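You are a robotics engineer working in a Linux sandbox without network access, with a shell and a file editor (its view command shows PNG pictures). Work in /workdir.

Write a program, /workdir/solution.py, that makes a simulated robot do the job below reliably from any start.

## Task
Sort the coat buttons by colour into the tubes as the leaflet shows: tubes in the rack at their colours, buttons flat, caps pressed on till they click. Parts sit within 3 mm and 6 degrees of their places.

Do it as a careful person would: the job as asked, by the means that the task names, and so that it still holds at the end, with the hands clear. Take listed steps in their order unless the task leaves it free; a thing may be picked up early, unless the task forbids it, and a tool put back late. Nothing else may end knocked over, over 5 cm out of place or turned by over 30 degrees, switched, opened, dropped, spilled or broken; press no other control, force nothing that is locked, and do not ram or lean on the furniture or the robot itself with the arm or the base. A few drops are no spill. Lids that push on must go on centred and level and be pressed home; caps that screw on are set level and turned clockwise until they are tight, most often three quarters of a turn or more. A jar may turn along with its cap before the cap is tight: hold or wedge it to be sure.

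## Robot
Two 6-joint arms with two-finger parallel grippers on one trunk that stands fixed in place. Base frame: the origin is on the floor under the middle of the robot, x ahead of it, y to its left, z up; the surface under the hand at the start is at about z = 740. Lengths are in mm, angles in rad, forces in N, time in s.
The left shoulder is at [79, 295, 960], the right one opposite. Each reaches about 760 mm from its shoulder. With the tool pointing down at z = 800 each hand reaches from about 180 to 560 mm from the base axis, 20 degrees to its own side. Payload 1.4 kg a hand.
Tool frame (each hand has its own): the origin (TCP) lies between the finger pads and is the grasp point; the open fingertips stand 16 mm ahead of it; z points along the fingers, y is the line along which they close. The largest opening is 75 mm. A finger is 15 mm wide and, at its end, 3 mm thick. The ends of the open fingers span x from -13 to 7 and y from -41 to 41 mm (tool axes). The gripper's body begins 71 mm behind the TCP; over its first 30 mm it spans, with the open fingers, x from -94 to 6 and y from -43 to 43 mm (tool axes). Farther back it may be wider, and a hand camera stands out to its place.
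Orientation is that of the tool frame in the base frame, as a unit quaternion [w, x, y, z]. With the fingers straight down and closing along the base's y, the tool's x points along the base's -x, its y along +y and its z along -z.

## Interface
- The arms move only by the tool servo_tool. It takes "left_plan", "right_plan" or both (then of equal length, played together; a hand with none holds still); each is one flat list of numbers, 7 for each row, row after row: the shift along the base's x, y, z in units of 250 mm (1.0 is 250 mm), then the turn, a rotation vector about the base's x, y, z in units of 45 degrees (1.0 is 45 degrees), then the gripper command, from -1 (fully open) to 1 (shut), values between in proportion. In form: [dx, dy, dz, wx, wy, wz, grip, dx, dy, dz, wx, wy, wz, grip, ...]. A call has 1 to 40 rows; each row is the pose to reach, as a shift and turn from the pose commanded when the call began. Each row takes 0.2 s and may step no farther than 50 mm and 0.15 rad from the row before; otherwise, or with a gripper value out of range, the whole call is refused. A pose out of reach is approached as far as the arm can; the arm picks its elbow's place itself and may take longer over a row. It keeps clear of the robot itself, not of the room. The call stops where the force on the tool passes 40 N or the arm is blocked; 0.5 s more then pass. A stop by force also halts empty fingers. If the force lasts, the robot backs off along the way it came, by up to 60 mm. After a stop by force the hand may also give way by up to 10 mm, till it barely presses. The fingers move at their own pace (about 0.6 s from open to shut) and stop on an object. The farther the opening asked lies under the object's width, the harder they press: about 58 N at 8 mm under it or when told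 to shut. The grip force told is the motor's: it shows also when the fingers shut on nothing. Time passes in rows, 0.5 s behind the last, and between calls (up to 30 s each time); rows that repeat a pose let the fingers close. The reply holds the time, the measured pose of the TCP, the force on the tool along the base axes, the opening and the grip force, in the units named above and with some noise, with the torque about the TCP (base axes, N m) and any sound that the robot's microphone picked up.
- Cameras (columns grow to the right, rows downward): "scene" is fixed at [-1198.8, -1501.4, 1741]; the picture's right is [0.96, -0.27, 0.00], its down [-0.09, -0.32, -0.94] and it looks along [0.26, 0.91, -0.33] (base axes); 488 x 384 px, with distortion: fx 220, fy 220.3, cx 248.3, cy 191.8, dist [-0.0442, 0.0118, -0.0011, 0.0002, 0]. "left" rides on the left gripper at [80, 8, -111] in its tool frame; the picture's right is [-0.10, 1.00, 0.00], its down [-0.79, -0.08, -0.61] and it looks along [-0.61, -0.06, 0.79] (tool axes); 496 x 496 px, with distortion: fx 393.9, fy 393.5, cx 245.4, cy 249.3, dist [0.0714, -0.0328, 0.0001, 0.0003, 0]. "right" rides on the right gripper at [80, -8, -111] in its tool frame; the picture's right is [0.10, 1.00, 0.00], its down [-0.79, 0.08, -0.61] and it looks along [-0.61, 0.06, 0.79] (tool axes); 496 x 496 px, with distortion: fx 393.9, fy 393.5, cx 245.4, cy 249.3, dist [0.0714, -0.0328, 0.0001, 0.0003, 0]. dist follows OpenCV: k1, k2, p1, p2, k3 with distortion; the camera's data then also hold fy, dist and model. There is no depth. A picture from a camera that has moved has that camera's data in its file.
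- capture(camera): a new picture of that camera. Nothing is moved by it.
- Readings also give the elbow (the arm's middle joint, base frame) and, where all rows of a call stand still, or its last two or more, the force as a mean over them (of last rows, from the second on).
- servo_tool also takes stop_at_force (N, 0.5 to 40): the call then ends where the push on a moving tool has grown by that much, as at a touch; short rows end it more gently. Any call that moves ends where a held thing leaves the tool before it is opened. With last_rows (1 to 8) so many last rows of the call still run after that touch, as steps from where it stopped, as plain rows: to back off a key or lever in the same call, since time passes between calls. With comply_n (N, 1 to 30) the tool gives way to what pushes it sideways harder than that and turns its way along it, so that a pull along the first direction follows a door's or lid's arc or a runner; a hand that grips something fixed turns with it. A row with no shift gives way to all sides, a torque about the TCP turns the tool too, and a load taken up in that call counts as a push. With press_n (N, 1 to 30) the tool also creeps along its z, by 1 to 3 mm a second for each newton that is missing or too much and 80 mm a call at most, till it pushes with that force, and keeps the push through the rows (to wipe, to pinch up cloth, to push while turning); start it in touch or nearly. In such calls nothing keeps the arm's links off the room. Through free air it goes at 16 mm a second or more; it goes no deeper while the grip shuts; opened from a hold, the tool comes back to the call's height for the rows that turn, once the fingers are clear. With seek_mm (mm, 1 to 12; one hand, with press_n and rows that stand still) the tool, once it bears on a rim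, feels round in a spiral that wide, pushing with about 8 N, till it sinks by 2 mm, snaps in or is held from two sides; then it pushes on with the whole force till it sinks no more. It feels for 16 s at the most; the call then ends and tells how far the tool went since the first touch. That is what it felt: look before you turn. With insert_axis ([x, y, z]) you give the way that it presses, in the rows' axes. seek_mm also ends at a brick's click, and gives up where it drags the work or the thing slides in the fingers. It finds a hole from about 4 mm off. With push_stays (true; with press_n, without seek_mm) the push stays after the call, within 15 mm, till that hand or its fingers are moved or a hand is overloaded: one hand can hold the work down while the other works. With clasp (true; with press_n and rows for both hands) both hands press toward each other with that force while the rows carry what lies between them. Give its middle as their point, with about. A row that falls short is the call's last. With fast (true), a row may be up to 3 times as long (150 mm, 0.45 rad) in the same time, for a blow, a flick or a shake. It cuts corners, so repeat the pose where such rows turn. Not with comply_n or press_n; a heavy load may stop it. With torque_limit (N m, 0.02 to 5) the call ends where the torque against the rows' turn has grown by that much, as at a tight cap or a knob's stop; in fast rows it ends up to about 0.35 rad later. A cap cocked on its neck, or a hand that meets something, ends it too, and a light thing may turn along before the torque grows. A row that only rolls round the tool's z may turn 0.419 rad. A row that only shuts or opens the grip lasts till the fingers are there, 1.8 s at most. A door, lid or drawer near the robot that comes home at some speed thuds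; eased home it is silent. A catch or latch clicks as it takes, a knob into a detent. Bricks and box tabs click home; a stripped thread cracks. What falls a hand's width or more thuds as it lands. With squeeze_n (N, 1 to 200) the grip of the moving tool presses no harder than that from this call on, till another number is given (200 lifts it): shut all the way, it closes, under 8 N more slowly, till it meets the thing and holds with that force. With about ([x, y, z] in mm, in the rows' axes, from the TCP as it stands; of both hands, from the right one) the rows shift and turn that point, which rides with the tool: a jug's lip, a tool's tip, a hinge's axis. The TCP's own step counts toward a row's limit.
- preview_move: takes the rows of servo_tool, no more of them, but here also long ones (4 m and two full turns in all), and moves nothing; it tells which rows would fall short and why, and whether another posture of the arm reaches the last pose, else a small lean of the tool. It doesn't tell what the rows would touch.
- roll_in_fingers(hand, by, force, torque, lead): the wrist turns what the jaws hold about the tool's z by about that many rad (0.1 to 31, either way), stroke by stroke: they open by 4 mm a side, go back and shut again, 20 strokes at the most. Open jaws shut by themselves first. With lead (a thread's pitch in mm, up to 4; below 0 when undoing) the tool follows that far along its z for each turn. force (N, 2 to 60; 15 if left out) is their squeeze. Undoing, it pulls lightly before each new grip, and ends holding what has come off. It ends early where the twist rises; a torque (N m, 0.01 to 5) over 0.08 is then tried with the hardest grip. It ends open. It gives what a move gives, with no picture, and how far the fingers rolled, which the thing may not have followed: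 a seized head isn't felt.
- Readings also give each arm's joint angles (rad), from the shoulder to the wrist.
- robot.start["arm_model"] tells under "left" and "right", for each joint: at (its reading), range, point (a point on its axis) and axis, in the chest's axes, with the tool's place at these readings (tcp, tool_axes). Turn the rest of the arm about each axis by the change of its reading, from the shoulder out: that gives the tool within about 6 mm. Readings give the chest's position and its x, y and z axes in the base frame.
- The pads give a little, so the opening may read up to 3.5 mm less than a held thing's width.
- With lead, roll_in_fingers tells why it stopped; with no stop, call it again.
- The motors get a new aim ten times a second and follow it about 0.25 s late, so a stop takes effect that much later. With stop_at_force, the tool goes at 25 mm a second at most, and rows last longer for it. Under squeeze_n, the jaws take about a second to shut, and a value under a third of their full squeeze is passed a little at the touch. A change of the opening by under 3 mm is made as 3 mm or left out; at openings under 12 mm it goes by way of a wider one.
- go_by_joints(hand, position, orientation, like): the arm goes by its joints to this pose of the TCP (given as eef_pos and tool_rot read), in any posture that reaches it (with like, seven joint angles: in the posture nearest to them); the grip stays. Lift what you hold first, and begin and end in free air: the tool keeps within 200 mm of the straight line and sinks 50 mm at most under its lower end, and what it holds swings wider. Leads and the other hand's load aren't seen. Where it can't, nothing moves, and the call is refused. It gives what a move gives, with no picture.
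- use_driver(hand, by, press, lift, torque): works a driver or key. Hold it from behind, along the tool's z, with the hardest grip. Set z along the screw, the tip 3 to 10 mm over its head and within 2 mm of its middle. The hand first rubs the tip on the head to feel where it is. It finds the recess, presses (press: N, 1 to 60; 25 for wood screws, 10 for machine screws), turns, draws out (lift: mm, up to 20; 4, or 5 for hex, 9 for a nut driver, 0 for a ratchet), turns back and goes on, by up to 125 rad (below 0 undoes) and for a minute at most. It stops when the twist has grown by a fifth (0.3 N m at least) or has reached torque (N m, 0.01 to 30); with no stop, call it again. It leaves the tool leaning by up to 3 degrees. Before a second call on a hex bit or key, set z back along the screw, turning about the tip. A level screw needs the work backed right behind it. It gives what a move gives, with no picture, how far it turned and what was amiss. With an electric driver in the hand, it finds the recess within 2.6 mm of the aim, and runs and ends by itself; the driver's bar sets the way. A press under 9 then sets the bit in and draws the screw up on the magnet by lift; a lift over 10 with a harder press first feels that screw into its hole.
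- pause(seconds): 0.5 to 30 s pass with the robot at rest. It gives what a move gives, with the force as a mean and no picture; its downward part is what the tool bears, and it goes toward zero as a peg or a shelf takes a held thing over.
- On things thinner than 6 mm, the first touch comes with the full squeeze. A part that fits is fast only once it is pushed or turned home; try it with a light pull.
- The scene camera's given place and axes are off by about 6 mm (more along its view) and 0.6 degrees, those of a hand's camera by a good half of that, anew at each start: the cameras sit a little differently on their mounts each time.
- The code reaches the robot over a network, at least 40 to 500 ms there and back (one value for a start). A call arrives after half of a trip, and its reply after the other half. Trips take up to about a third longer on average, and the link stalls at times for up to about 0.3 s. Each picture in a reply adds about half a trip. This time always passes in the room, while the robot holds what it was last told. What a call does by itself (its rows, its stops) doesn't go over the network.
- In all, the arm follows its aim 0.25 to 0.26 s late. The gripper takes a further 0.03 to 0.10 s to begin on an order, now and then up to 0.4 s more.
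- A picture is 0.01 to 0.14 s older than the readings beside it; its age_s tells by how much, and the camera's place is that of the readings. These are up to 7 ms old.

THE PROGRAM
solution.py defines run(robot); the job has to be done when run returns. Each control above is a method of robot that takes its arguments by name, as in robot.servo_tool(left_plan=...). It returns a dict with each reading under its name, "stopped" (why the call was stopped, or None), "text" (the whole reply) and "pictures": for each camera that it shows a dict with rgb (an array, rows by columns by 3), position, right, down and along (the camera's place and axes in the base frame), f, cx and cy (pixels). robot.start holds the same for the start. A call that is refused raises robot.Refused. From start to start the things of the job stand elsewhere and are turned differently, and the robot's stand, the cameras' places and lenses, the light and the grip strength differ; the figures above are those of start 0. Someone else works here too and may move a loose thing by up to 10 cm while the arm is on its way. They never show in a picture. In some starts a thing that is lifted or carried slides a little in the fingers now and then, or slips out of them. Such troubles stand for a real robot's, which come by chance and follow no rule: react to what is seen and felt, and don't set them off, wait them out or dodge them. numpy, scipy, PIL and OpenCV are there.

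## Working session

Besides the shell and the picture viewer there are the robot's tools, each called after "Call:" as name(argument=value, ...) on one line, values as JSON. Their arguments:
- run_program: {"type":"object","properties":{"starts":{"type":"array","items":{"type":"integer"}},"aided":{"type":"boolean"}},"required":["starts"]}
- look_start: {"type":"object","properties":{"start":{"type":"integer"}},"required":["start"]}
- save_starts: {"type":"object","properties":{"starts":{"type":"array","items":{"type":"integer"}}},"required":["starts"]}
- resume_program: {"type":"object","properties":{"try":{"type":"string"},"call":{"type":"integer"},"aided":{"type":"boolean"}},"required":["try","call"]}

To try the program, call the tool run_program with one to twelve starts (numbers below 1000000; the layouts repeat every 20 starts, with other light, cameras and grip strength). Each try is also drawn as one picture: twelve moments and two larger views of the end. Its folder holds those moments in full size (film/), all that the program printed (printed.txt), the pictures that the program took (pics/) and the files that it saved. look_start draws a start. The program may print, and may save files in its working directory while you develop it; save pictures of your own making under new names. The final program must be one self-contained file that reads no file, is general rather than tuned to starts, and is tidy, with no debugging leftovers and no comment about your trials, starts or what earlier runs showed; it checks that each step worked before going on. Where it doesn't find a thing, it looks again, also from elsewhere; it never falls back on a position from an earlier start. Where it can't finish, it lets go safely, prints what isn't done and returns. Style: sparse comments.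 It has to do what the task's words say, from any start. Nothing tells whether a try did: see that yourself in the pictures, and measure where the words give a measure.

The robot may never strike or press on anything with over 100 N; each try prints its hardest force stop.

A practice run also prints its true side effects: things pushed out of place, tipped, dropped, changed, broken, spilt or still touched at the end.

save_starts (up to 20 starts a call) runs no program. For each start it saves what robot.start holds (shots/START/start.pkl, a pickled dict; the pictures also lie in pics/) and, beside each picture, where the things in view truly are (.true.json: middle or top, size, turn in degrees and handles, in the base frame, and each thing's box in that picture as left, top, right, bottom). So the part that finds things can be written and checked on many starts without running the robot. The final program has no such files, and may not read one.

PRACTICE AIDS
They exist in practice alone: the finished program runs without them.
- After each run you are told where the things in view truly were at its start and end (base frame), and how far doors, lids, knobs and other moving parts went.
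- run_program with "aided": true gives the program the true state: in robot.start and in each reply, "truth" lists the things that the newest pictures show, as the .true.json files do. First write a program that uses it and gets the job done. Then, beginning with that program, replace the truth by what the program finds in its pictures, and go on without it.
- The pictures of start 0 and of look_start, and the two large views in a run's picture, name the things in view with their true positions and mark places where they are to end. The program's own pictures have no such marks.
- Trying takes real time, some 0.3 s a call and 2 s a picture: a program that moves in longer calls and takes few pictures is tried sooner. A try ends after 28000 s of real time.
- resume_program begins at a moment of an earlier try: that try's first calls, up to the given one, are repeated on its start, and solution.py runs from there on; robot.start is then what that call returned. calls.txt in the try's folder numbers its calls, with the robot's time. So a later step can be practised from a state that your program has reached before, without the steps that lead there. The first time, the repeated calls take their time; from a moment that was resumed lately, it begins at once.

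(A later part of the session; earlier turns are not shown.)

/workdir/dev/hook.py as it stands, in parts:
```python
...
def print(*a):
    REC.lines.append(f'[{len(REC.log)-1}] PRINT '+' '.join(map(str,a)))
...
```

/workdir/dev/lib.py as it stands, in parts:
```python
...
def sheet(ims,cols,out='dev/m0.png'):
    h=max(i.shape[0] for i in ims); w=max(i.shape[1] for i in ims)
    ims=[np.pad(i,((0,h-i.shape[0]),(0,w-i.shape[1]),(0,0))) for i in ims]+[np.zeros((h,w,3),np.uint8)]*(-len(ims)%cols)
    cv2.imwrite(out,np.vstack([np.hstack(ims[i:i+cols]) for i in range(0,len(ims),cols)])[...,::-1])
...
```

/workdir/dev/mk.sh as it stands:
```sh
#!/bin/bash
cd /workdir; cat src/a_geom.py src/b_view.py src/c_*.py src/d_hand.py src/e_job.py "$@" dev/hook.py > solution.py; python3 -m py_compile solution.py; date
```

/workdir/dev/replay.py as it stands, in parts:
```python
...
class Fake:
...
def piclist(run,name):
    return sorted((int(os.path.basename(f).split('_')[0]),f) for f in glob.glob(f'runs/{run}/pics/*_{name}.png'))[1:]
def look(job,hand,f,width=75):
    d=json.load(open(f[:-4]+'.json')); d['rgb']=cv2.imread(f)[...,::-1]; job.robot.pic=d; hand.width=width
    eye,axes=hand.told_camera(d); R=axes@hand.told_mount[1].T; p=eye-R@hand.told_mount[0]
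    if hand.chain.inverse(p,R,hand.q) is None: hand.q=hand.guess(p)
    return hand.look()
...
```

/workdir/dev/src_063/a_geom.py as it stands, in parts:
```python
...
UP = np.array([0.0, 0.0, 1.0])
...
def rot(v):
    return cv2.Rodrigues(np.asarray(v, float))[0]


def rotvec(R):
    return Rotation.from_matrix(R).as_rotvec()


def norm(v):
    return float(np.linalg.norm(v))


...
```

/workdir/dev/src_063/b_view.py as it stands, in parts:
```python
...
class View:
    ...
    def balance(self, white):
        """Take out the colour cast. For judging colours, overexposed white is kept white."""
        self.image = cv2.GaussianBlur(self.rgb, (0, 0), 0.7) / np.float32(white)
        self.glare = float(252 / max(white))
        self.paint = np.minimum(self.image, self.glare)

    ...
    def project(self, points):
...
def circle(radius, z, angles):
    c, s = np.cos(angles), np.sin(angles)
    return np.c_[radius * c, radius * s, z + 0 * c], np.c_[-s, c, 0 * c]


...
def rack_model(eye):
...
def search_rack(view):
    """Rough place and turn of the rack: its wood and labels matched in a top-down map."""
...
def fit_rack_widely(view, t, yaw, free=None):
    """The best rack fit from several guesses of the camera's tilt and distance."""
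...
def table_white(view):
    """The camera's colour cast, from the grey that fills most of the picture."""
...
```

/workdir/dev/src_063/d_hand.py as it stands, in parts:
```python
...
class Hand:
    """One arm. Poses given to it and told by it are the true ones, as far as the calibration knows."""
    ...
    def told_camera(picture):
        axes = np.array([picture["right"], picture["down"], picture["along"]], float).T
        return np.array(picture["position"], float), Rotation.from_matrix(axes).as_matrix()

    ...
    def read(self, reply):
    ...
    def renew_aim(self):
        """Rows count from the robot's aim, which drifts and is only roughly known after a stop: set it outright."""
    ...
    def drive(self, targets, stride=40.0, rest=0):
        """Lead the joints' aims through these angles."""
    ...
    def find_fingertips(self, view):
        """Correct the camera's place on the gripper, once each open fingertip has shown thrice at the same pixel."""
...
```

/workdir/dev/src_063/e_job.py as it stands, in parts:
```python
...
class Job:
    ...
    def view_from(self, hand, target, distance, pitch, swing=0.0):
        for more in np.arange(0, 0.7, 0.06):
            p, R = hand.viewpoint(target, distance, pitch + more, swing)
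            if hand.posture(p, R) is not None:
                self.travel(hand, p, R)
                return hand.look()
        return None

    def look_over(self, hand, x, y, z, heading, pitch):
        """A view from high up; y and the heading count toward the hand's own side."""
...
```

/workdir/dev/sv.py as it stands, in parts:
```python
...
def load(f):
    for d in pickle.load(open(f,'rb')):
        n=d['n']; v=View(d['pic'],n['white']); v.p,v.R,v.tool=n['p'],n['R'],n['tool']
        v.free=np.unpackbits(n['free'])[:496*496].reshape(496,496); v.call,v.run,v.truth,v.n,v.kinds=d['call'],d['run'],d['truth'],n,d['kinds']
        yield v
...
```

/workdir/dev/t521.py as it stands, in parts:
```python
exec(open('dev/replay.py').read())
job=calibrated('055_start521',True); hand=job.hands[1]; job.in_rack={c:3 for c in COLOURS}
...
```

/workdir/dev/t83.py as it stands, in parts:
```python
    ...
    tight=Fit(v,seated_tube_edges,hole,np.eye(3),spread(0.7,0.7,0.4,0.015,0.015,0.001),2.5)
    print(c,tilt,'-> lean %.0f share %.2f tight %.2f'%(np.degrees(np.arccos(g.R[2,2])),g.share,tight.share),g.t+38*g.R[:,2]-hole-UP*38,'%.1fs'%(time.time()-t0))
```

View /workdir/dev/m0.png

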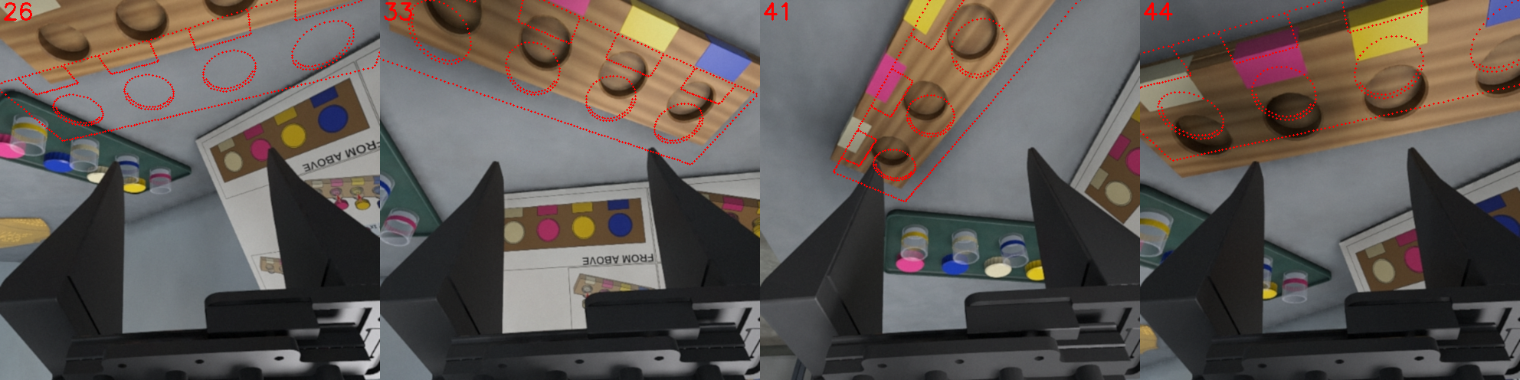

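```bash
cd /workdir && cat > /tmp/m.py <<'E'
exec(open('dev/replay.py').read())
run='063_start544'
r=Fake(); r.start=pickle.load(open('shots/544/start.pkl','rb')); job=Job(r); hand=job.hands[0]; P=dict(piclist(run,'left'))
for n in (3,6,8,11,13,16,18):
    v=look(job,hand,P[n]); hand.tints.append(table_white(v)); hand.white=np.median(hand.tints,0); v.balance(hand.white); hand.find_fingertips(v)
print(hand.told_mount[0],hand.mount_shift); ims=[]
for n in (21,23,26,28,31,33,36,38,41,44,48,52,1159,1161,1166,1168):
    v=look(job,hand,P[n]); sc,g,yaw=search_rack(v); f=fit_rack_widely(v,g,yaw)
    print(n,'q',v.q,'age',json.load(open(P[n][:-4]+'.json')).get('age_s'),'rack',f.t.round(1),np.degrees(rotvec(f.R@rot(UP*-np.radians(-120)))).round(1),'share %.2f'%f.share,f.count)
    if n in (21,23,31,38):
        im=np.uint8(v.rgb).copy()
        for q in v.project(rack_model((v.p-f.t)@f.R)[0]@f.R.T+f.t): cv2.circle(im,(int(q[0]),int(q[1])),0,(255,0,0),-1)
        cv2.putText(im,str(n),(3,25),0,1,(255,0,0),2); ims.append(im[:330,50:446])
sheet(ims,4)
E
sed -i '1a import json' /tmp/m.py; python3 /tmp/m.py
```

```text
[  80.62    7.15 -110.63] [ 4.22 -1.77 -5.28]
21 q [0.67 0.33 1.26 1.37 1.58 0.02] age 0.04 rack [441.6 -69.7 784.9] [-3.4 -5.  -1.9] share 0.84 518
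23 q [0.77 0.96 0.57 1.34 1.58 0.01] age 0.046 rack [448.6 -78.8 788.3] [-5.6 -6.2 -2. ] share 0.91 556
26 q [0.78 0.41 1.69 0.4  1.58 0.01] age 0.026 rack [422.9 -51.6 767.8] [-1.6 -2.9 -1.3] share 0.89 250
28 q [0.67 0.29 1.25 1.27 1.57 0.01] age 0.032 rack [445.4 -69.2 786.4] [-3.2 -5.1 -1.8] share 0.83 539
31 q [0.77 0.83 0.73 1.37 1.57 0.  ] age 0.032 rack [439.6 -70.3 776.7] [-4.  -4.5 -2. ] share 0.88 568
33 q [0.76 1.01 0.6  1.27 1.66 0.68] age 0.035 rack [438.  -68.6 774.2] [-3.9 -4.4 -1.9] share 0.95 456
36 q [0.67 0.43 1.06 1.37 1.58 0.01] age 0.018 rack [442.  -68.2 780.4] [-3.2 -4.6 -1.9] share 0.85 547
38 q [0.77 0.8  0.79 1.3  1.58 0.01] age 0.048 rack [439.  -69.9 776.2] [-3.9 -4.4 -1.9] share 0.87 544
41 q [ 0.79  0.98  0.65  1.26  1.49 -0.64] age 0.044 rack [438.2 -69.7 773.8] [-3.9 -4.4 -2. ] share 0.89 377
44 q [0.79 0.82 1.2  0.74 1.59 0.07] age 0.03 rack [432.4 -61.6 776.1] [-3.8 -4.7 -1.5] share 0.92 456
48 q [0.78 0.3  1.37 1.25 1.59 0.07] age 0.02 rack [439.  -73.7 786.7] [-3.9 -4.7 -1.9] share 0.84 496
52 q [0.78 0.86 0.71 1.21 1.6  0.06] age 0.036 rack [439.3 -71.7 777. ] [-3.7 -4.6 -2. ] share 0.90 342
1159 q [ 0.73  0.3   1.34  1.28  1.58 -0.01] age 0.021 rack [439.3 -73.8 786.7] [-3.7 -5.  -2.1] share 0.84 505
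1161 q [ 0.78  0.79  0.85  1.15  1.58 -0.01] age 0.024 rack [439.  -68.7 776.3] [-3.7 -4.4 -1.8] share 0.82 383
1166 q [ 0.72  0.32  1.31  1.28  1.6  -0.01] age 0.02 rack [438.9 -73.9 768.6] [ 7.4 -1.  -2. ] share 0.39 247
1168 q [ 0.77  0.92  0.59  1.32  1.6  -0.01] age 0.05 rack [446.  -75.6 782.8] [-4.7 -5.3 -1.9] share 0.79 402
```

```bash
cd /workdir && sed -n 17,27p runs/063_start544/calls.txt | tr '\n' ';'; cat > /tmp/m.py <<'E'
exec(open('dev/lib.py').read())
rows=[]
for d in sorted(glob.glob('runs/06[02]_start*/log.pkl')+glob.glob('runs/05[78]_start*/log.pkl')):
    log,notes=pickle.load(open(d,'rb')); mount={}
    def tool(o,h):
        w,x,y,z=o[h+'_tool_rot']; return np.array(o[h+'_eef_pos']),Rotation.from_quat([x,y,z,w]).as_matrix()
    for h in('left','right'):
        p,R=tool(log[0][2],h); e,A=Hand.told_camera(log[0][2]['pictures'][h]); mount[h]=(e-p)@R,R.T@A
    for i,(n,kw,o) in enumerate(log):
        if n=='capture' and log[i-1][0]=='servo_tool' and kw['camera']+'_plan' in log[i-1][1]:
            h=kw['camera']; p,R=tool(log[i-1][2],h); e,A=Hand.told_camera(o['pictures'][h]); R1=A@mount[h][1].T; p1=e-R1@mount[h][0]
            rows.append((norm(p1-p),np.degrees(norm(rotvec(R1@R.T))),d.split('/')[1],i,np.round(log[i-1][2][h+'_joint angles'],2),len(log[i-1][1][h+'_plan'])//7))
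D=np.array([r[:2] for r in rows]); print(len(D),np.percentile(D,[50,90,99,99.9],axis=0).T)
for r in sorted(rows,key=lambda r:-r[1])[:12]: print('%.1f mm %.2f deg'%r[:2],*r[2:])
print(list(log[3][2].keys()) if log[3][0]=='capture' else '', [k for k in log[3][2].get('pictures',{}).get('left',{})])
E
python3 /tmp/m.py
```

```text
17 21.8 s capture;18 24.9 s servo_tool;19 25.1 s capture;20 28.1 s servo_tool;21 28.3 s capture;22 30.6 s servo_tool;23 30.8 s capture;24 33.2 s servo_tool;25 33.4 s capture;26 36.9 s servo_tool;27 37.1 s capture;4342 [[0.54 1.06 1.76 2.53]
 [0.11 0.18 0.25 0.41]]
5.6 mm 0.94 deg 062_start38 85 [0.5  1.13 0.   0.62 0.98 1.53 0.06] 2
2.0 mm 0.45 deg 057_start526 1007 [-0.27  1.    0.    1.01  1.19  1.58  0.08] 3
2.2 mm 0.44 deg 062_start538 901 [0.82 1.09 0.   0.82 0.75 1.58 0.02] 1
1.9 mm 0.43 deg 057_start522 1264 [ 0.41  1.08  0.    0.8   0.75  1.6  -0.02] 2
2.7 mm 0.41 deg 060_start538 136 [-0.19  1.05  0.    0.92  0.92  1.53  0.06] 2
1.0 mm 0.40 deg 062_start57 987 [0.67 0.21 0.   1.51 1.36 1.58 0.07] 11
1.8 mm 0.39 deg 057_start521 1048 [ 0.29  0.59  0.    1.66  0.85  1.58 -0.01] 2
1.1 mm 0.38 deg 062_start57 258 [ 0.29  0.93  0.    1.06  1.06  1.6  -0.01] 2
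3.4 mm 0.38 deg 060_start539 100 [0.66 1.01 0.   0.86 0.98 1.55 0.02] 3
2.3 mm 0.38 deg 058_start29 419 [ 0.69  1.16  0.    0.7   0.83  1.57 -0.  ] 1
2.3 mm 0.34 deg 058_start38 1315 [0.5  1.12 0.   0.7  0.9  1.53 0.06] 2
1.0 mm 0.32 deg 058_start526 177 [0.48 0.43 0.   2.06 0.19 1.58 0.08] 1
['stopped', 'text', 'taken', 'truth', 'pictures'] ['position', 'right', 'down', 'along', 'f', 'cx', 'cy', 'fy', 'dist', 'model', 'age_s', 'rgb']
```

```bash
cd /workdir && cat > dev/b_probe.py <<'E'


def _probe(self):
    hand=self.hands[0]; hand.mount_shift=np.array([4.22,-1.77,-5.28])
    def shot(tag):
        v=hand.look(); sc,g,yaw=search_rack(v); f=fit_rack_widely(v,g,yaw)
        print(tag,'q',np.round(v.q*100),'rack',f.t,np.degrees(rotvec(f.R@rot(UP*np.radians(120)))),'share %.2f'%f.share)
    shot('first'); self.robot.pause(seconds=2); shot('later')
    hand.renew_aim(); shot('renewed'); q=hand.q.copy(); hand.q_aim=q
    for j in (3,2,1):
        for s in (1,-1):
            hand.drive([q+np.eye(6)[j]*0.12*s*(1 if j!=1 else -1)*(0.5 if s<0 and j==1 else 1)],rest=1); shot(f'j{j} {s:+d} out')
            hand.drive([q],rest=1); shot(f'j{j} {s:+d} back')
Job.run=_probe
E
sh dev/mk.sh dev/b_probe.py
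```

```text
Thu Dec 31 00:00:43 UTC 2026
```

Call:
resume_program(try="063_start544", call=22, aided=true)

```text
start 544: the program crashed; ended at 31 s after 0 calls; force stops 0; side effects: none; picture: runs/065_start544/film.png
truly, at the start (base frame, mm): tube rack middle [430.0, -36.0, 752.0], turned -120.0 degrees; blue-banded tube middle [555.0, -299.0, 763.0], turned -96.0 degrees; coat button middle [326.0, 304.0, 747.0], turned -29.0 degrees; coat button middle [420.0, 261.0, 747.0], turned -80.0 degrees; coat button middle [283.0, 188.0, 747.0], turned -81.0 degrees; yellow-banded tube middle [411.0, -285.0, 763.0], turned -96.0 degrees; coat button middle [445.0, 322.0, 747.0], turned -37.0 degrees; coat button middle [305.0, 246.0, 747.0], turned -42.0 degrees; coat button middle [401.0, 201.0, 747.0], turned -1.0 degrees; coat button middle [273.0, 299.0, 747.0], turned -27.0 degrees; coat button middle [361.0, 255.0, 747.0], turned -37.0 degrees; coat button middle [453.0, 209.0, 747.0], turned -39.0 degrees; cream-banded tube middle [483.0, -292.0, 763.0], turned -96.0 degrees; coat button middle [388.0, 314.0, 747.0], turned -61.0 degrees; coat button middle [342.0, 192.0, 747.0], turned -83.0 degrees; tube cap middle [476.0, -362.0, 751.0], turned -96.0 degrees
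truly, at the end (base frame, mm): tube rack middle [430.0, -36.0, 752.0], turned -120.0 degrees; coat button middle [326.0, 304.0, 747.0], turned -29.0 degrees; coat button middle [420.0, 261.0, 747.0], turned -80.0 degrees; coat button middle [283.0, 188.0, 747.0], turned -81.0 degrees; coat button middle [445.0, 322.0, 747.0], turned -37.0 degrees; coat button middle [305.0, 246.0, 747.0], turned -42.0 degrees; coat button middle [401.0, 201.0, 747.0], turned -1.0 degrees; coat button middle [273.0, 299.0, 747.0], turned -27.0 degrees; coat button middle [361.0, 255.0, 747.0], turned -37.0 degrees; coat button middle [453.0, 209.0, 747.0], turned -39.0 degrees; coat button middle [388.0, 314.0, 747.0], turned -61.0 degrees; coat button middle [342.0, 192.0, 747.0], turned -83.0 degrees; tube cap middle [476.0, -362.0, 751.0], turned -96.0 degrees; tube cap middle [619.0, -376.0, 751.0], turned -96.0 degrees; tube cap middle [404.0, -355.0, 751.0], turned -96.0 degrees; tube cap middle [548.0, -369.0, 751.0], turned -96.0 degrees
Traceback (most recent call last):
  File "solution.py", line 1950, in run
    try: _run(REC)
         ~~~~^^^^^
  File "solution.py", line 1894, in run
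    Job(robot).run()
    ~~~^^^^^^^
  File "solution.py", line 982, in __init__
    self.hands = [Hand(robot, name, self.calibration) for name in ("left", "right")]
                  ~~~~^^^^^^^^^^^^^^^^^^^^^^^^^^^^^^^
  File "solution.py", line 714, in __init__
    eye, axes = self.told_camera(start["pictures"][name])
                                 ~~~~~~~~~~~~~~~~~^^^^^^
KeyError: 'left'
```

```bash
cd /workdir && python3 - <<'E'
s=open('dev/b_probe.py').read()
s=s.replace("hand=self.hands[0]; hand.mount_shift=np.array([4.22,-1.77,-5.28])","""hand=self.hands[0]
    for pose in self.SURVEY:
        if not hand.mount_shift.any(): hand.find_fingertips(self.look_over(hand,*pose))
    v=self.look_over(hand,335,85,1025,-0.66,0.19); self.view_from(hand,search_rack(v)[1],300,0)""")
open('dev/b_probe.py','w').write(s)
E
sh dev/mk.sh dev/b_probe.py
```

```text
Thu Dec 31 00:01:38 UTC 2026
```

Call:
run_program(starts=[544], aided=true)

```text
start 544: the program ran to its end; ended at 61 s after 48 calls; force stops 0; side effects: none; picture: runs/066_start544/film.png
truly, at the start (base frame, mm): tube rack middle [430.0, -36.0, 752.0], turned -120.0 degrees; blue-banded tube middle [555.0, -299.0, 763.0], turned -96.0 degrees; coat button middle [326.0, 304.0, 747.0], turned -29.0 degrees; coat button middle [420.0, 261.0, 747.0], turned -80.0 degrees; coat button middle [283.0, 188.0, 747.0], turned -81.0 degrees; yellow-banded tube middle [411.0, -285.0, 763.0], turned -96.0 degrees; coat button middle [445.0, 322.0, 747.0], turned -37.0 degrees; coat button middle [305.0, 246.0, 747.0], turned -42.0 degrees; coat button middle [401.0, 201.0, 747.0], turned -1.0 degrees; coat button middle [273.0, 299.0, 747.0], turned -27.0 degrees; coat button middle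 [361.0, 255.0, 747.0], turned -37.0 degrees; coat button middle [453.0, 209.0, 747.0], turned -39.0 degrees; cream-banded tube middle [483.0, -292.0, 763.0], turned -96.0 degrees; coat button middle [388.0, 314.0, 747.0], turned -61.0 degrees; coat button middle [342.0, 192.0, 747.0], turned -83.0 degrees; tube cap middle [476.0, -362.0, 751.0], turned -96.0 degrees
truly, at the end (base frame, mm): tube rack middle [430.0, -36.0, 752.0], turned -120.0 degrees; blue-banded tube middle [555.0, -299.0, 763.0], turned -96.0 degrees; yellow-banded tube middle [411.0, -285.0, 763.0], turned -96.0 degrees; pink-banded tube middle [626.0, -306.0, 763.0], turned -96.0 degrees; cream-banded tube middle [483.0, -292.0, 763.0], turned -96.0 degrees; tube cap middle [476.0, -362.0, 751.0], turned -96.0 degrees; tube cap middle [619.0, -376.0, 751.0], turned -96.0 degrees; tube cap middle [404.0, -355.0, 751.0], turned -96.0 degrees; tube cap middle [548.0, -369.0, 751.0], turned -96.0 degrees; leaflet middle [695.0, 19.0, 873.0], turned -90.0 degrees; coat button tray middle [363.0, 254.0, 746.0], turned -84.0 degrees; tube tray middle [515.0, -331.0, 746.0], turned -96.0 degrees
```

```bash
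cd /workdir && cp dev/final_063.py solution.py; cat $(ls -d runs/*_start544 | tail -1)/dbg.txt | cut -c1-150
```

```text
[15] mount [ 4.2 -1.8 -5.2] miss 0.05 n [3, 4]
[20] PRINT first q [ 76.0  96.0  57.0 134.0 157.0   1.0] rack [443.8 -73.7 781.0] [-4.5 -5.0 -1.9] share 0.90
[22] PRINT later q [ 76.0  96.0  56.0 134.0 157.0   1.0] rack [440.3 -70.5 775.4] [-3.8 -4.2 -2.0] share 0.90
[24] PRINT renewed q [ 76.0  98.0  54.0 133.0 157.0   1.0] rack [440.0 -70.0 775.8] [-3.7 -4.1 -2.0] share 0.90
[26] PRINT j3 +1 out q [ 76.0  98.0  52.0 134.0 157.0   1.0] rack [438.8 -69.4 776.4] [-3.6 -3.9 -1.9] share 0.90
[28] PRINT j3 +1 back q [ 76.0  99.0  52.0 134.0 158.0   1.0] rack [442.6 -71.2 776.9] [-3.8 -4.4 -1.9] share 0.91
[30] PRINT j3 -1 out q [ 76.0  99.0  55.0 122.0 158.0   1.0] rack [442.5 -69.7 777.5] [-3.5 -4.6 -1.7] share 0.91
[32] PRINT j3 -1 back q [ 76.0  98.0  57.0 131.0 158.0   1.0] rack [440.9 -69.5 776.3] [-3.8 -4.5 -1.8] share 0.90
[34] PRINT j2 +1 out q [ 76.0  99.0  66.0 135.0 157.0   1.0] rack [437.2 -67.7 774.5] [-4.0 -4.4 -1.9] share 0.91
[36] PRINT j2 +1 back q [ 76.0  97.0  55.0 133.0 158.0   1.0] rack [442.0 -70.6 776.1] [-3.7 -4.4 -1.9] share 0.90
[38] PRINT j2 -1 out q [ 76.0  96.0  40.0 126.0 158.0   1.0] rack [ 480.3 -140.4  750.7] [-7.5 -2.2 -4.4] share 0.49
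[40] PRINT j2 -1 back q [ 76.0 100.0  52.0 134.0 158.0   1.0] rack [431.6 -61.1 763.6] [-1.8 -2.3 -1.9] share 0.91
[42] PRINT j1 +1 out q [ 76.0  86.0  55.0 134.0 158.0   1.0] rack [445.4 -72.0 779.7] [-3.5 -4.5 -1.7] share 0.85
[44] PRINT j1 +1 back q [ 76.0  96.0  55.0 133.0 157.0   1.0] rack [442.2 -71.0 776.2] [-3.7 -4.3 -1.9] share 0.90
[46] PRINT j1 -1 out q [ 76.0 103.0  55.0 132.0 157.0   1.0] rack [439.5 -69.4 774.4] [-3.8 -4.4 -1.9] share 0.92
[48] PRINT j1 -1 back q [ 76.0 101.0  53.0 133.0 157.0   1.0] rack [441.5 -70.1 776.9] [-3.8 -4.5 -1.9] share 0.91
```

```bash
cd /workdir && wc -l src/*.py && cat src/d_hand.py
```

```text
  109 src/a_geom.py
  257 src/b_view.py
  260 src/c_parts.py
  334 src/d_hand.py
  934 src/e_job.py
 1894 total

class Calibration:
    """Kalman filter over both arms' errors and the rack's place."""

    # joint zeros, joint gains, sag, base play, tool shift, camera turn, stand tilt and height
    SIGMA = np.array([0.04] * 6 + [0.006] * 6 + [0.002, 0.002, 0.01, 0.015] + [0.0008]
                     + [1.5] * 3 + [0.006] * 3 + [0.002, 0.002, 2.0])
    N = len(SIGMA)

    def __init__(self):
        self.x = np.zeros(2 * self.N + 3)
        self.x[[16, 16 + self.N]] = 0.0026
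        self.P = spread(*self.SIGMA, *self.SIGMA, 1, 1, 1)

    def errors(self, hand, x=None):
        return (self.x if x is None else x)[hand.index * self.N:(hand.index + 1) * self.N]

    def rack(self, x=None):
        x = self.x if x is None else x
        return np.array([x[-3], x[-2], RACK_Z]), rot(UP * x[-1])

    def has_rack(self):
        return self.P[-1, -1] < 0.5

    def forget_rack(self, t, yaw):
        self.x[-3:] = t[0], t[1], yaw
        self.P[-3:], self.P[:, -3:] = 0, 0
        self.P[-3:, -3:] = spread(40, 40, 0.15)

    def loosen_rack(self):
        self.P[-3:, -3:] += spread(10, 10, 0.1)

    def predict(self, hand, view):
        """Where the rack should appear in this view's frame, and how that depends on the state."""
        def apparent(x):
            p, R = hand.camera(view.q, view.play, self.errors(hand, x))
            t, Q = self.rack(x)
            back = view.R @ R.T
            return view.p + back @ (t - p), back @ Q

        t, R = apparent(self.x)
        H = np.zeros((6, len(self.x)))
        for i in [*range(hand.index * self.N, (hand.index + 1) * self.N), -3, -2, -1]:
            x = self.x.copy()
            x[i] += 1e-4
            t1, R1 = apparent(x)
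            H[:, i] = np.r_[t1 - t, rotvec(R1 @ R.T)] / 1e-4
        return t, R, H

    def update(self, hand, view, fit):
        self.P[-3:, -3:] += spread(0.1, 0.1, 0.0005)
        noise = np.linalg.inv(fit.info + np.linalg.inv(spread(50, 50, 50, 0.3, 0.3, 0.3)))
        noise += spread(0.5, 0.5, 0.4, 0.004, 0.004, 0.003)
        before = self.x.copy()
        for _ in range(2):
            t, R, H = self.predict(hand, view)
            surprise = np.r_[fit.t - t, rotvec(fit.R @ R.T)] + H @ (self.x - before)
            gain = self.P @ H.T @ np.linalg.inv(H @ self.P @ H.T + noise)
            self.x = before + gain @ surprise
        self.P = self.P - gain @ H @ self.P
        self.P = (self.P + self.P.T) / 2


class Hand:
    """One arm. Poses given to it and told by it are the true ones, as far as the calibration knows."""

    MIDDLE = np.array([0, 0.6, 1.2, 1.1, 1.57, 0])
    PLAY = 0.0026
    SLACK = np.array([1.6, 6, 5, 4, 2.4, 2.8]) / 1000  # a joint moves only once its aim leads by more
    STIFFNESS = np.array([80, 80, 80, 10, 10, 10]) * 1000.0  # N mm / rad
    WEIGHT = np.array([1, 1, 0.6, 30, 30, 30])
    DAMPING = spread(40, 40, 40, 20, 20, 10)

    def __init__(self, robot, name, calibration):
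        start = robot.start
        self.robot, self.name, self.calibration = robot, name, calibration
        self.index, self.side = (0, 1) if name == "left" else (1, -1)
        self.chain = Chain(start["arm_model"][name], np.array(start["chest position"], float))
        self.q = self.q_aim = self.q_goal = self.chain.rest
        self.play = 0.0  # where the base joint stands in its play, -1 to 1
        self.grip = -1.0
        self.strain = 0.0  # the way asked of it since it last moved
        self.drags = [2.2] * 6  # pushes at which the hand still sank through free air
        self.white, self.tints = np.ones(3), []
        p, R = self.chain.tcp, self.chain.tool
        self.aim, self.aim_age = (p, R), 0
        self.heard = ""
        eye, axes = self.told_camera(start["pictures"][name])
        self.told_mount = (eye - p) @ R, R.T @ axes
        self.mount_shift, self.tip_pixels = np.zeros(3), ([], [])
        self.calibrated = self.parked = False
        self.held = None  # a part, placed in the tool frame
        self.gripped = None  # where in the tool frame that part is expected
        self.span = None  # the opening with which it is held
        self.source = None  # where it was taken
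        self.read(start)

    @staticmethod
    def told_camera(picture):
        axes = np.array([picture["right"], picture["down"], picture["along"]], float).T
        return np.array(picture["position"], float), Rotation.from_matrix(axes).as_matrix()

    def forward(self, q, play=0.0, e=None):
        e = self.calibration.errors(self) if e is None else e
        levers = self.chain.forward(q)[2][2, 1:5] / np.array([60, 100, 200, 200])
        dq = e[:6] + e[6:12] * (q - self.MIDDLE) - np.r_[-e[16] * play, e[12:16] * levers, 0]
        p, R, J = self.chain.forward(q + dq)
        tilt = rot([e[23], e[24], 0])
        return self.chain.shoulder + tilt @ (p + R @ e[17:20] - self.chain.shoulder) + UP * e[25], tilt @ R, J

    def camera(self, q, play, e=None):
        e = self.calibration.errors(self) if e is None else e
        p, R, _ = self.forward(q, play, e)
        eye, axes = self.told_mount
        turn = rot(e[20:23])
        return p + R @ (TIP + turn @ (eye + self.mount_shift - TIP)), R @ turn @ axes

    def pose(self):
        return self.forward(self.q, self.play)[:2]

    def solve(self, p, R, q=None):
        return self.chain.inverse(p, R, self.q if q is None else q, self.forward)

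    def bearing(self, p):
        return np.arctan2(*(p - self.chain.shoulder)[1::-1])

    def guess(self, p):
        return self.MIDDLE + np.r_[-self.side * self.bearing(p), np.zeros(5)]

    def posture(self, p, R, elbow=0.5):
        """Joint angles for this pose with room to spare, or None."""
        q = self.solve(p, R, self.guess(p))
        low, high = self.chain.limits.T
        if q is None or q[2] < elbow or (q < low + 0.08).any() or (q > high - 0.08).any():
            return None
        p, R, _ = self.chain.forward(q)
        eye, body = p + R @ self.told_mount[0], finger_hulls(0)[-1] @ R.T + p
        body_clear = ((body[:, 0] > STAND_X + 14) | (body[:, 2] > STAND_Z + 10)).all()
        return q if body_clear and (eye[0] > STAND_X + 31 or eye[2] > STAND_Z + 24) else None

    def rows(self, aims):
        p0, R0 = self.aim
        plan = [float(v) for p, R in aims for v in (*(p - p0) / 250, *rotvec(R @ R0.T) / (np.pi / 4), self.grip)]
        return {self.name + "_plan": plan}

    def can_follow(self, postures):
        """Whether the robot would let the arm through these postures."""
        if np.abs(postures[0] - self.q_aim)[[0, 5]].sum() > 2.5:
            postures = [(self.q_aim + postures[0]) / 2] + postures
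        try:
            reply = self.robot.preview_move(**self.rows([self.chain.forward(q)[:2] for q in postures]))
        except self.robot.Refused:
            return False
        dbg('print', text='    preview ' + reply['text'][:150]) if 'fall short' in reply['text'] else None  #dbg
        return not any("fall short" in key for key in reply)

    def note(self, p, R):
        q = self.chain.inverse(p, R, self.q)
        q = self.joints if q is None else q
        self.play = float(np.clip(self.play - (q[0] - self.q[0]) / self.PLAY, -1, 1))
        self.q = q

    def read(self, reply):
        self.reply = reply
        self.joints = np.array(reply[self.name + "_joint angles"])[Chain.JOINTS]
        w, x, y, z = reply[self.name + "_tool_rot"]
        self.note(np.array(reply[self.name + "_eef_pos"], float), Rotation.from_quat([x, y, z, w]).as_matrix())
        self.width = reply[self.name + "_width"]
        self.heard += str(reply.get("heard", ""))
        self.force = np.array(reply[self.name + "_contact_force"], float)  #dbg

    def send(self, aims, **options):
        """Play aims, given as readings, one a row; tells why the call was stopped, or None."""
        for first in range(0, len(aims), 40):
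            self.read(self.robot.servo_tool(**self.rows(aims[first:first + 40]), **options))
            self.aim = aims[first:first + 40][-1]
            self.aim_age += len(aims[first:first + 40])
            stopped = self.reply["stopped"]
            if stopped or any("out of reach" in key for key in self.reply):
                dbg('print', text='OUT ' + str([v for k, v in self.reply.items() if 'out of reach' in k]))  #dbg
                self.q_aim = self.q_goal = self.q
                self.aim, self.aim_age = self.chain.forward(self.q)[:2], np.inf
                return stopped or "out of reach"
        return None

    def renew_aim(self):
        """Rows count from the robot's aim, which drifts and is only roughly known after a stop: set it outright."""
        p, R = self.aim
        x, y, z, w = Rotation.from_matrix(R).as_quat()
        try:
            self.read(self.robot.go_by_joints(hand=self.name, position=list(p), orientation=[w, x, y, z],
                                              like=list(self.reply[self.name + "_joint angles"])))
            self.aim_age = np.inf if self.reply["stopped"] else 0
        except self.robot.Refused:
            pass

    def drive(self, targets, stride=40.0, rest=0):
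        """Lead the joints' aims through these angles."""
        aims = []
        for q in targets:
            (p0, R0, _), (p1, R1, _) = self.chain.forward(self.q_aim), self.chain.forward(q)
            n = int(np.ceil(max(norm(p1 - p0) / stride, norm(rotvec(R1 @ R0.T)) * 360 / stride,
                                np.abs(q - self.q_aim).max() * 200 / stride, 0.1)))
            aims += [self.chain.forward(self.q_aim + k / n * (q - self.q_aim))[:2] for k in range(1, n + 1)]
            self.q_aim = q
        return self.send(aims + aims[-1:] * rest)

    def angles(self, p, R):
        """Heading and pitch, the heading counted from the arm's bearing so that the wrist turns the free way."""
        return np.array([self.bearing(p) + wrap(heading_of(R) - self.bearing(p)), pitch_of(R)])

    def move(self, p, R):
        """Go straight through free air to this pose, to within some millimetres."""
        p0, R0, _ = self.forward(self.q_goal)
        first, last = self.angles(p0, R0), self.angles(p, R)
        n = int(max(norm(p - p0) / 75, norm(last - first))) + 1
        targets = []
        for k in np.arange(1, n + 1) / n:
            q = self.solve(p0 + k * (p - p0), attitude(*first + k * (last - first)) if k < 1 else R, self.q_goal)
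            if q is not None:
                self.q_goal = q
                targets.append(q)
        if q is None:
            self.q_goal = self.q_aim
            raise Trouble("a pose is out of reach")
        return self.drive(targets, rest=1)

    def focus(self):
        """The point that is steered: the load's foot, or the fingers' ends."""
        return self.held.t if self.held else TIP * [0.5, 0, 1]

    def miss(self, p, R):
        """How far that point is from where this pose would have it."""
        p1, R1 = self.pose()
        return p1 - p + (R1 - R) @ self.focus()

    def step(self, p, R, stride=8.0):
        """A short move that also takes up what the joints' friction has left of the last one."""
        q = self.solve(p, R, self.q_goal)
        if q is None:
            raise Trouble("a pose is out of reach")
        p0, R0, _ = self.forward(self.q_goal)
        _, R1, J = self.forward(self.q, self.play)
        J[:3] += np.cross(J[3:].T, R1 @ self.focus()).T
        J, miss = J * self.WEIGHT[:, None], np.r_[-self.miss(p0, R0), rotvec(R0 @ R1.T)] * self.WEIGHT
        change = q - self.q_goal + np.linalg.solve(J.T @ J + self.DAMPING, J.T @ miss)
        way = np.sign(change)
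        slack = np.maximum(0, self.SLACK - way * (self.q_aim - self.joints))
        change += way * slack * np.minimum(1, np.linalg.norm(J, axis=0) * np.abs(change) / 1.5)
        self.q_goal, before = q, self.miss(p, R)
        stopped = self.drive([self.q_aim + change], stride)
        self.strain = 0.0 if norm(self.miss(p, R) - before) > 0.25 * norm(before) else self.strain + norm(before)
        if self.strain > 32 and not stopped:
            return self.relax() or "it is caught"
        return stopped

    def yielding(self, q, force):
        """How far the joints' aims must lead for the fingertips to push with this force."""
        _, R, J = self.chain.forward(q)
        return force @ (J[:3] + np.cross(J[3:].T, R @ TIP).T) / self.STIFFNESS

    def bearing_down(self):
        """The downward push, friction included, that the aim's lead stands for."""
        give = self.chain.forward(self.q)[2][2] @ self.yielding(self.q, UP)
        return (self.chain.forward(self.q)[0] - self.aim[0])[2] / give

    def touch(self):
        """The downward push beyond what friction takes."""
        return self.bearing_down() - np.median(self.drags[-25:])

    def relax(self):
        """Take the aim back to the tool, so that it presses no more."""
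        self.q_goal, self.strain = self.q, 0.0
        return self.drive([self.q], stride=12.0)

    def set_jaws(self, width):
        self.grip = float(np.clip(1 - 2 * width / MAX_OPENING, -1, 1))

    def jaws(self, width, rows=3, **options):
        self.set_jaws(width)
        return self.send([self.aim] * rows, **options)

    def release(self, width):
        """Open the fingers so wide, but not where that would hold a tube from within."""
        self.jaws(width)
        if self.width < width - 5:
            self.jaws(self.width - 8)

    def look(self):
        picture = self.robot.capture(camera=self.name)["pictures"][self.name]
        eye, axes = self.told_camera(picture)
        R = axes @ self.told_mount[1].T
        self.note(eye - R @ self.told_mount[0], R)
        view = View(picture, self.white)
        view.q, view.play = self.q, self.play
        self.place_view(view)
        p, R = view.tool
        margin = 3 if self.mount_shift.any() else 16
        view.free = view.without([hull @ R.T + p for hull in finger_hulls(self.width)], margin)
        dbg('view', hand=self, view=view)  #dbg
        return view

    def place_view(self, view):
        view.p, view.R = self.camera(view.q, view.play)
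        view.tool = self.forward(view.q, view.play)[:2]

    def find_fingertips(self, view):
        """Correct the camera's place on the gripper, once each open fingertip has shown thrice at the same pixel."""
        p, R = view.tool
        rows, targets = [], []
        for side, pixels in zip((1, -1), self.tip_pixels):
            tip = p + R @ (TIP + [0, side * (self.width / 2 + 1.1), 0])
            guess = view.project(tip)
            outward = guess - view.project(tip - 10 * R[:, 2] + side * R[:, 1])
            pixel = fingertip_pixel(view, guess, outward / norm(outward))
            pixels += [] if pixel is None else [pixel]
            agreeing = max(([a for a in pixels if norm(a - b) < 0.8] for b in pixels), key=len, default=[])
            if len(agreeing) >= 3:
                ray = view.rays(np.median(agreeing, 0))[0]
                rows.append(np.eye(3) - np.outer(ray, ray) / (ray @ ray))
                targets.append(rows[-1] @ (tip - view.p))
        if len(rows) == 2:
            shift, miss = np.linalg.lstsq(np.vstack(rows), np.concatenate(targets), rcond=None)[:2]
            dbg('print', text=f'mount {shift @ R} miss {miss[0]:.2f} n {[len(a) for a in self.tip_pixels]}')  #dbg
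            if norm(shift) < 14 and miss[0] < 1.5:
                self.mount_shift = shift @ R

    def viewpoint(self, target, distance, pitch, swing=0.0, above=0.36):
        """The pose whose camera has the target at this distance, `above` rad over the picture's middle."""
        eye, axes = self.told_mount
        R = attitude(self.bearing(target) + swing, pitch)
        ray = R @ axes @ np.array([0, -np.sin(above), np.cos(above)])
        return target - distance * ray - R @ eye, R
```

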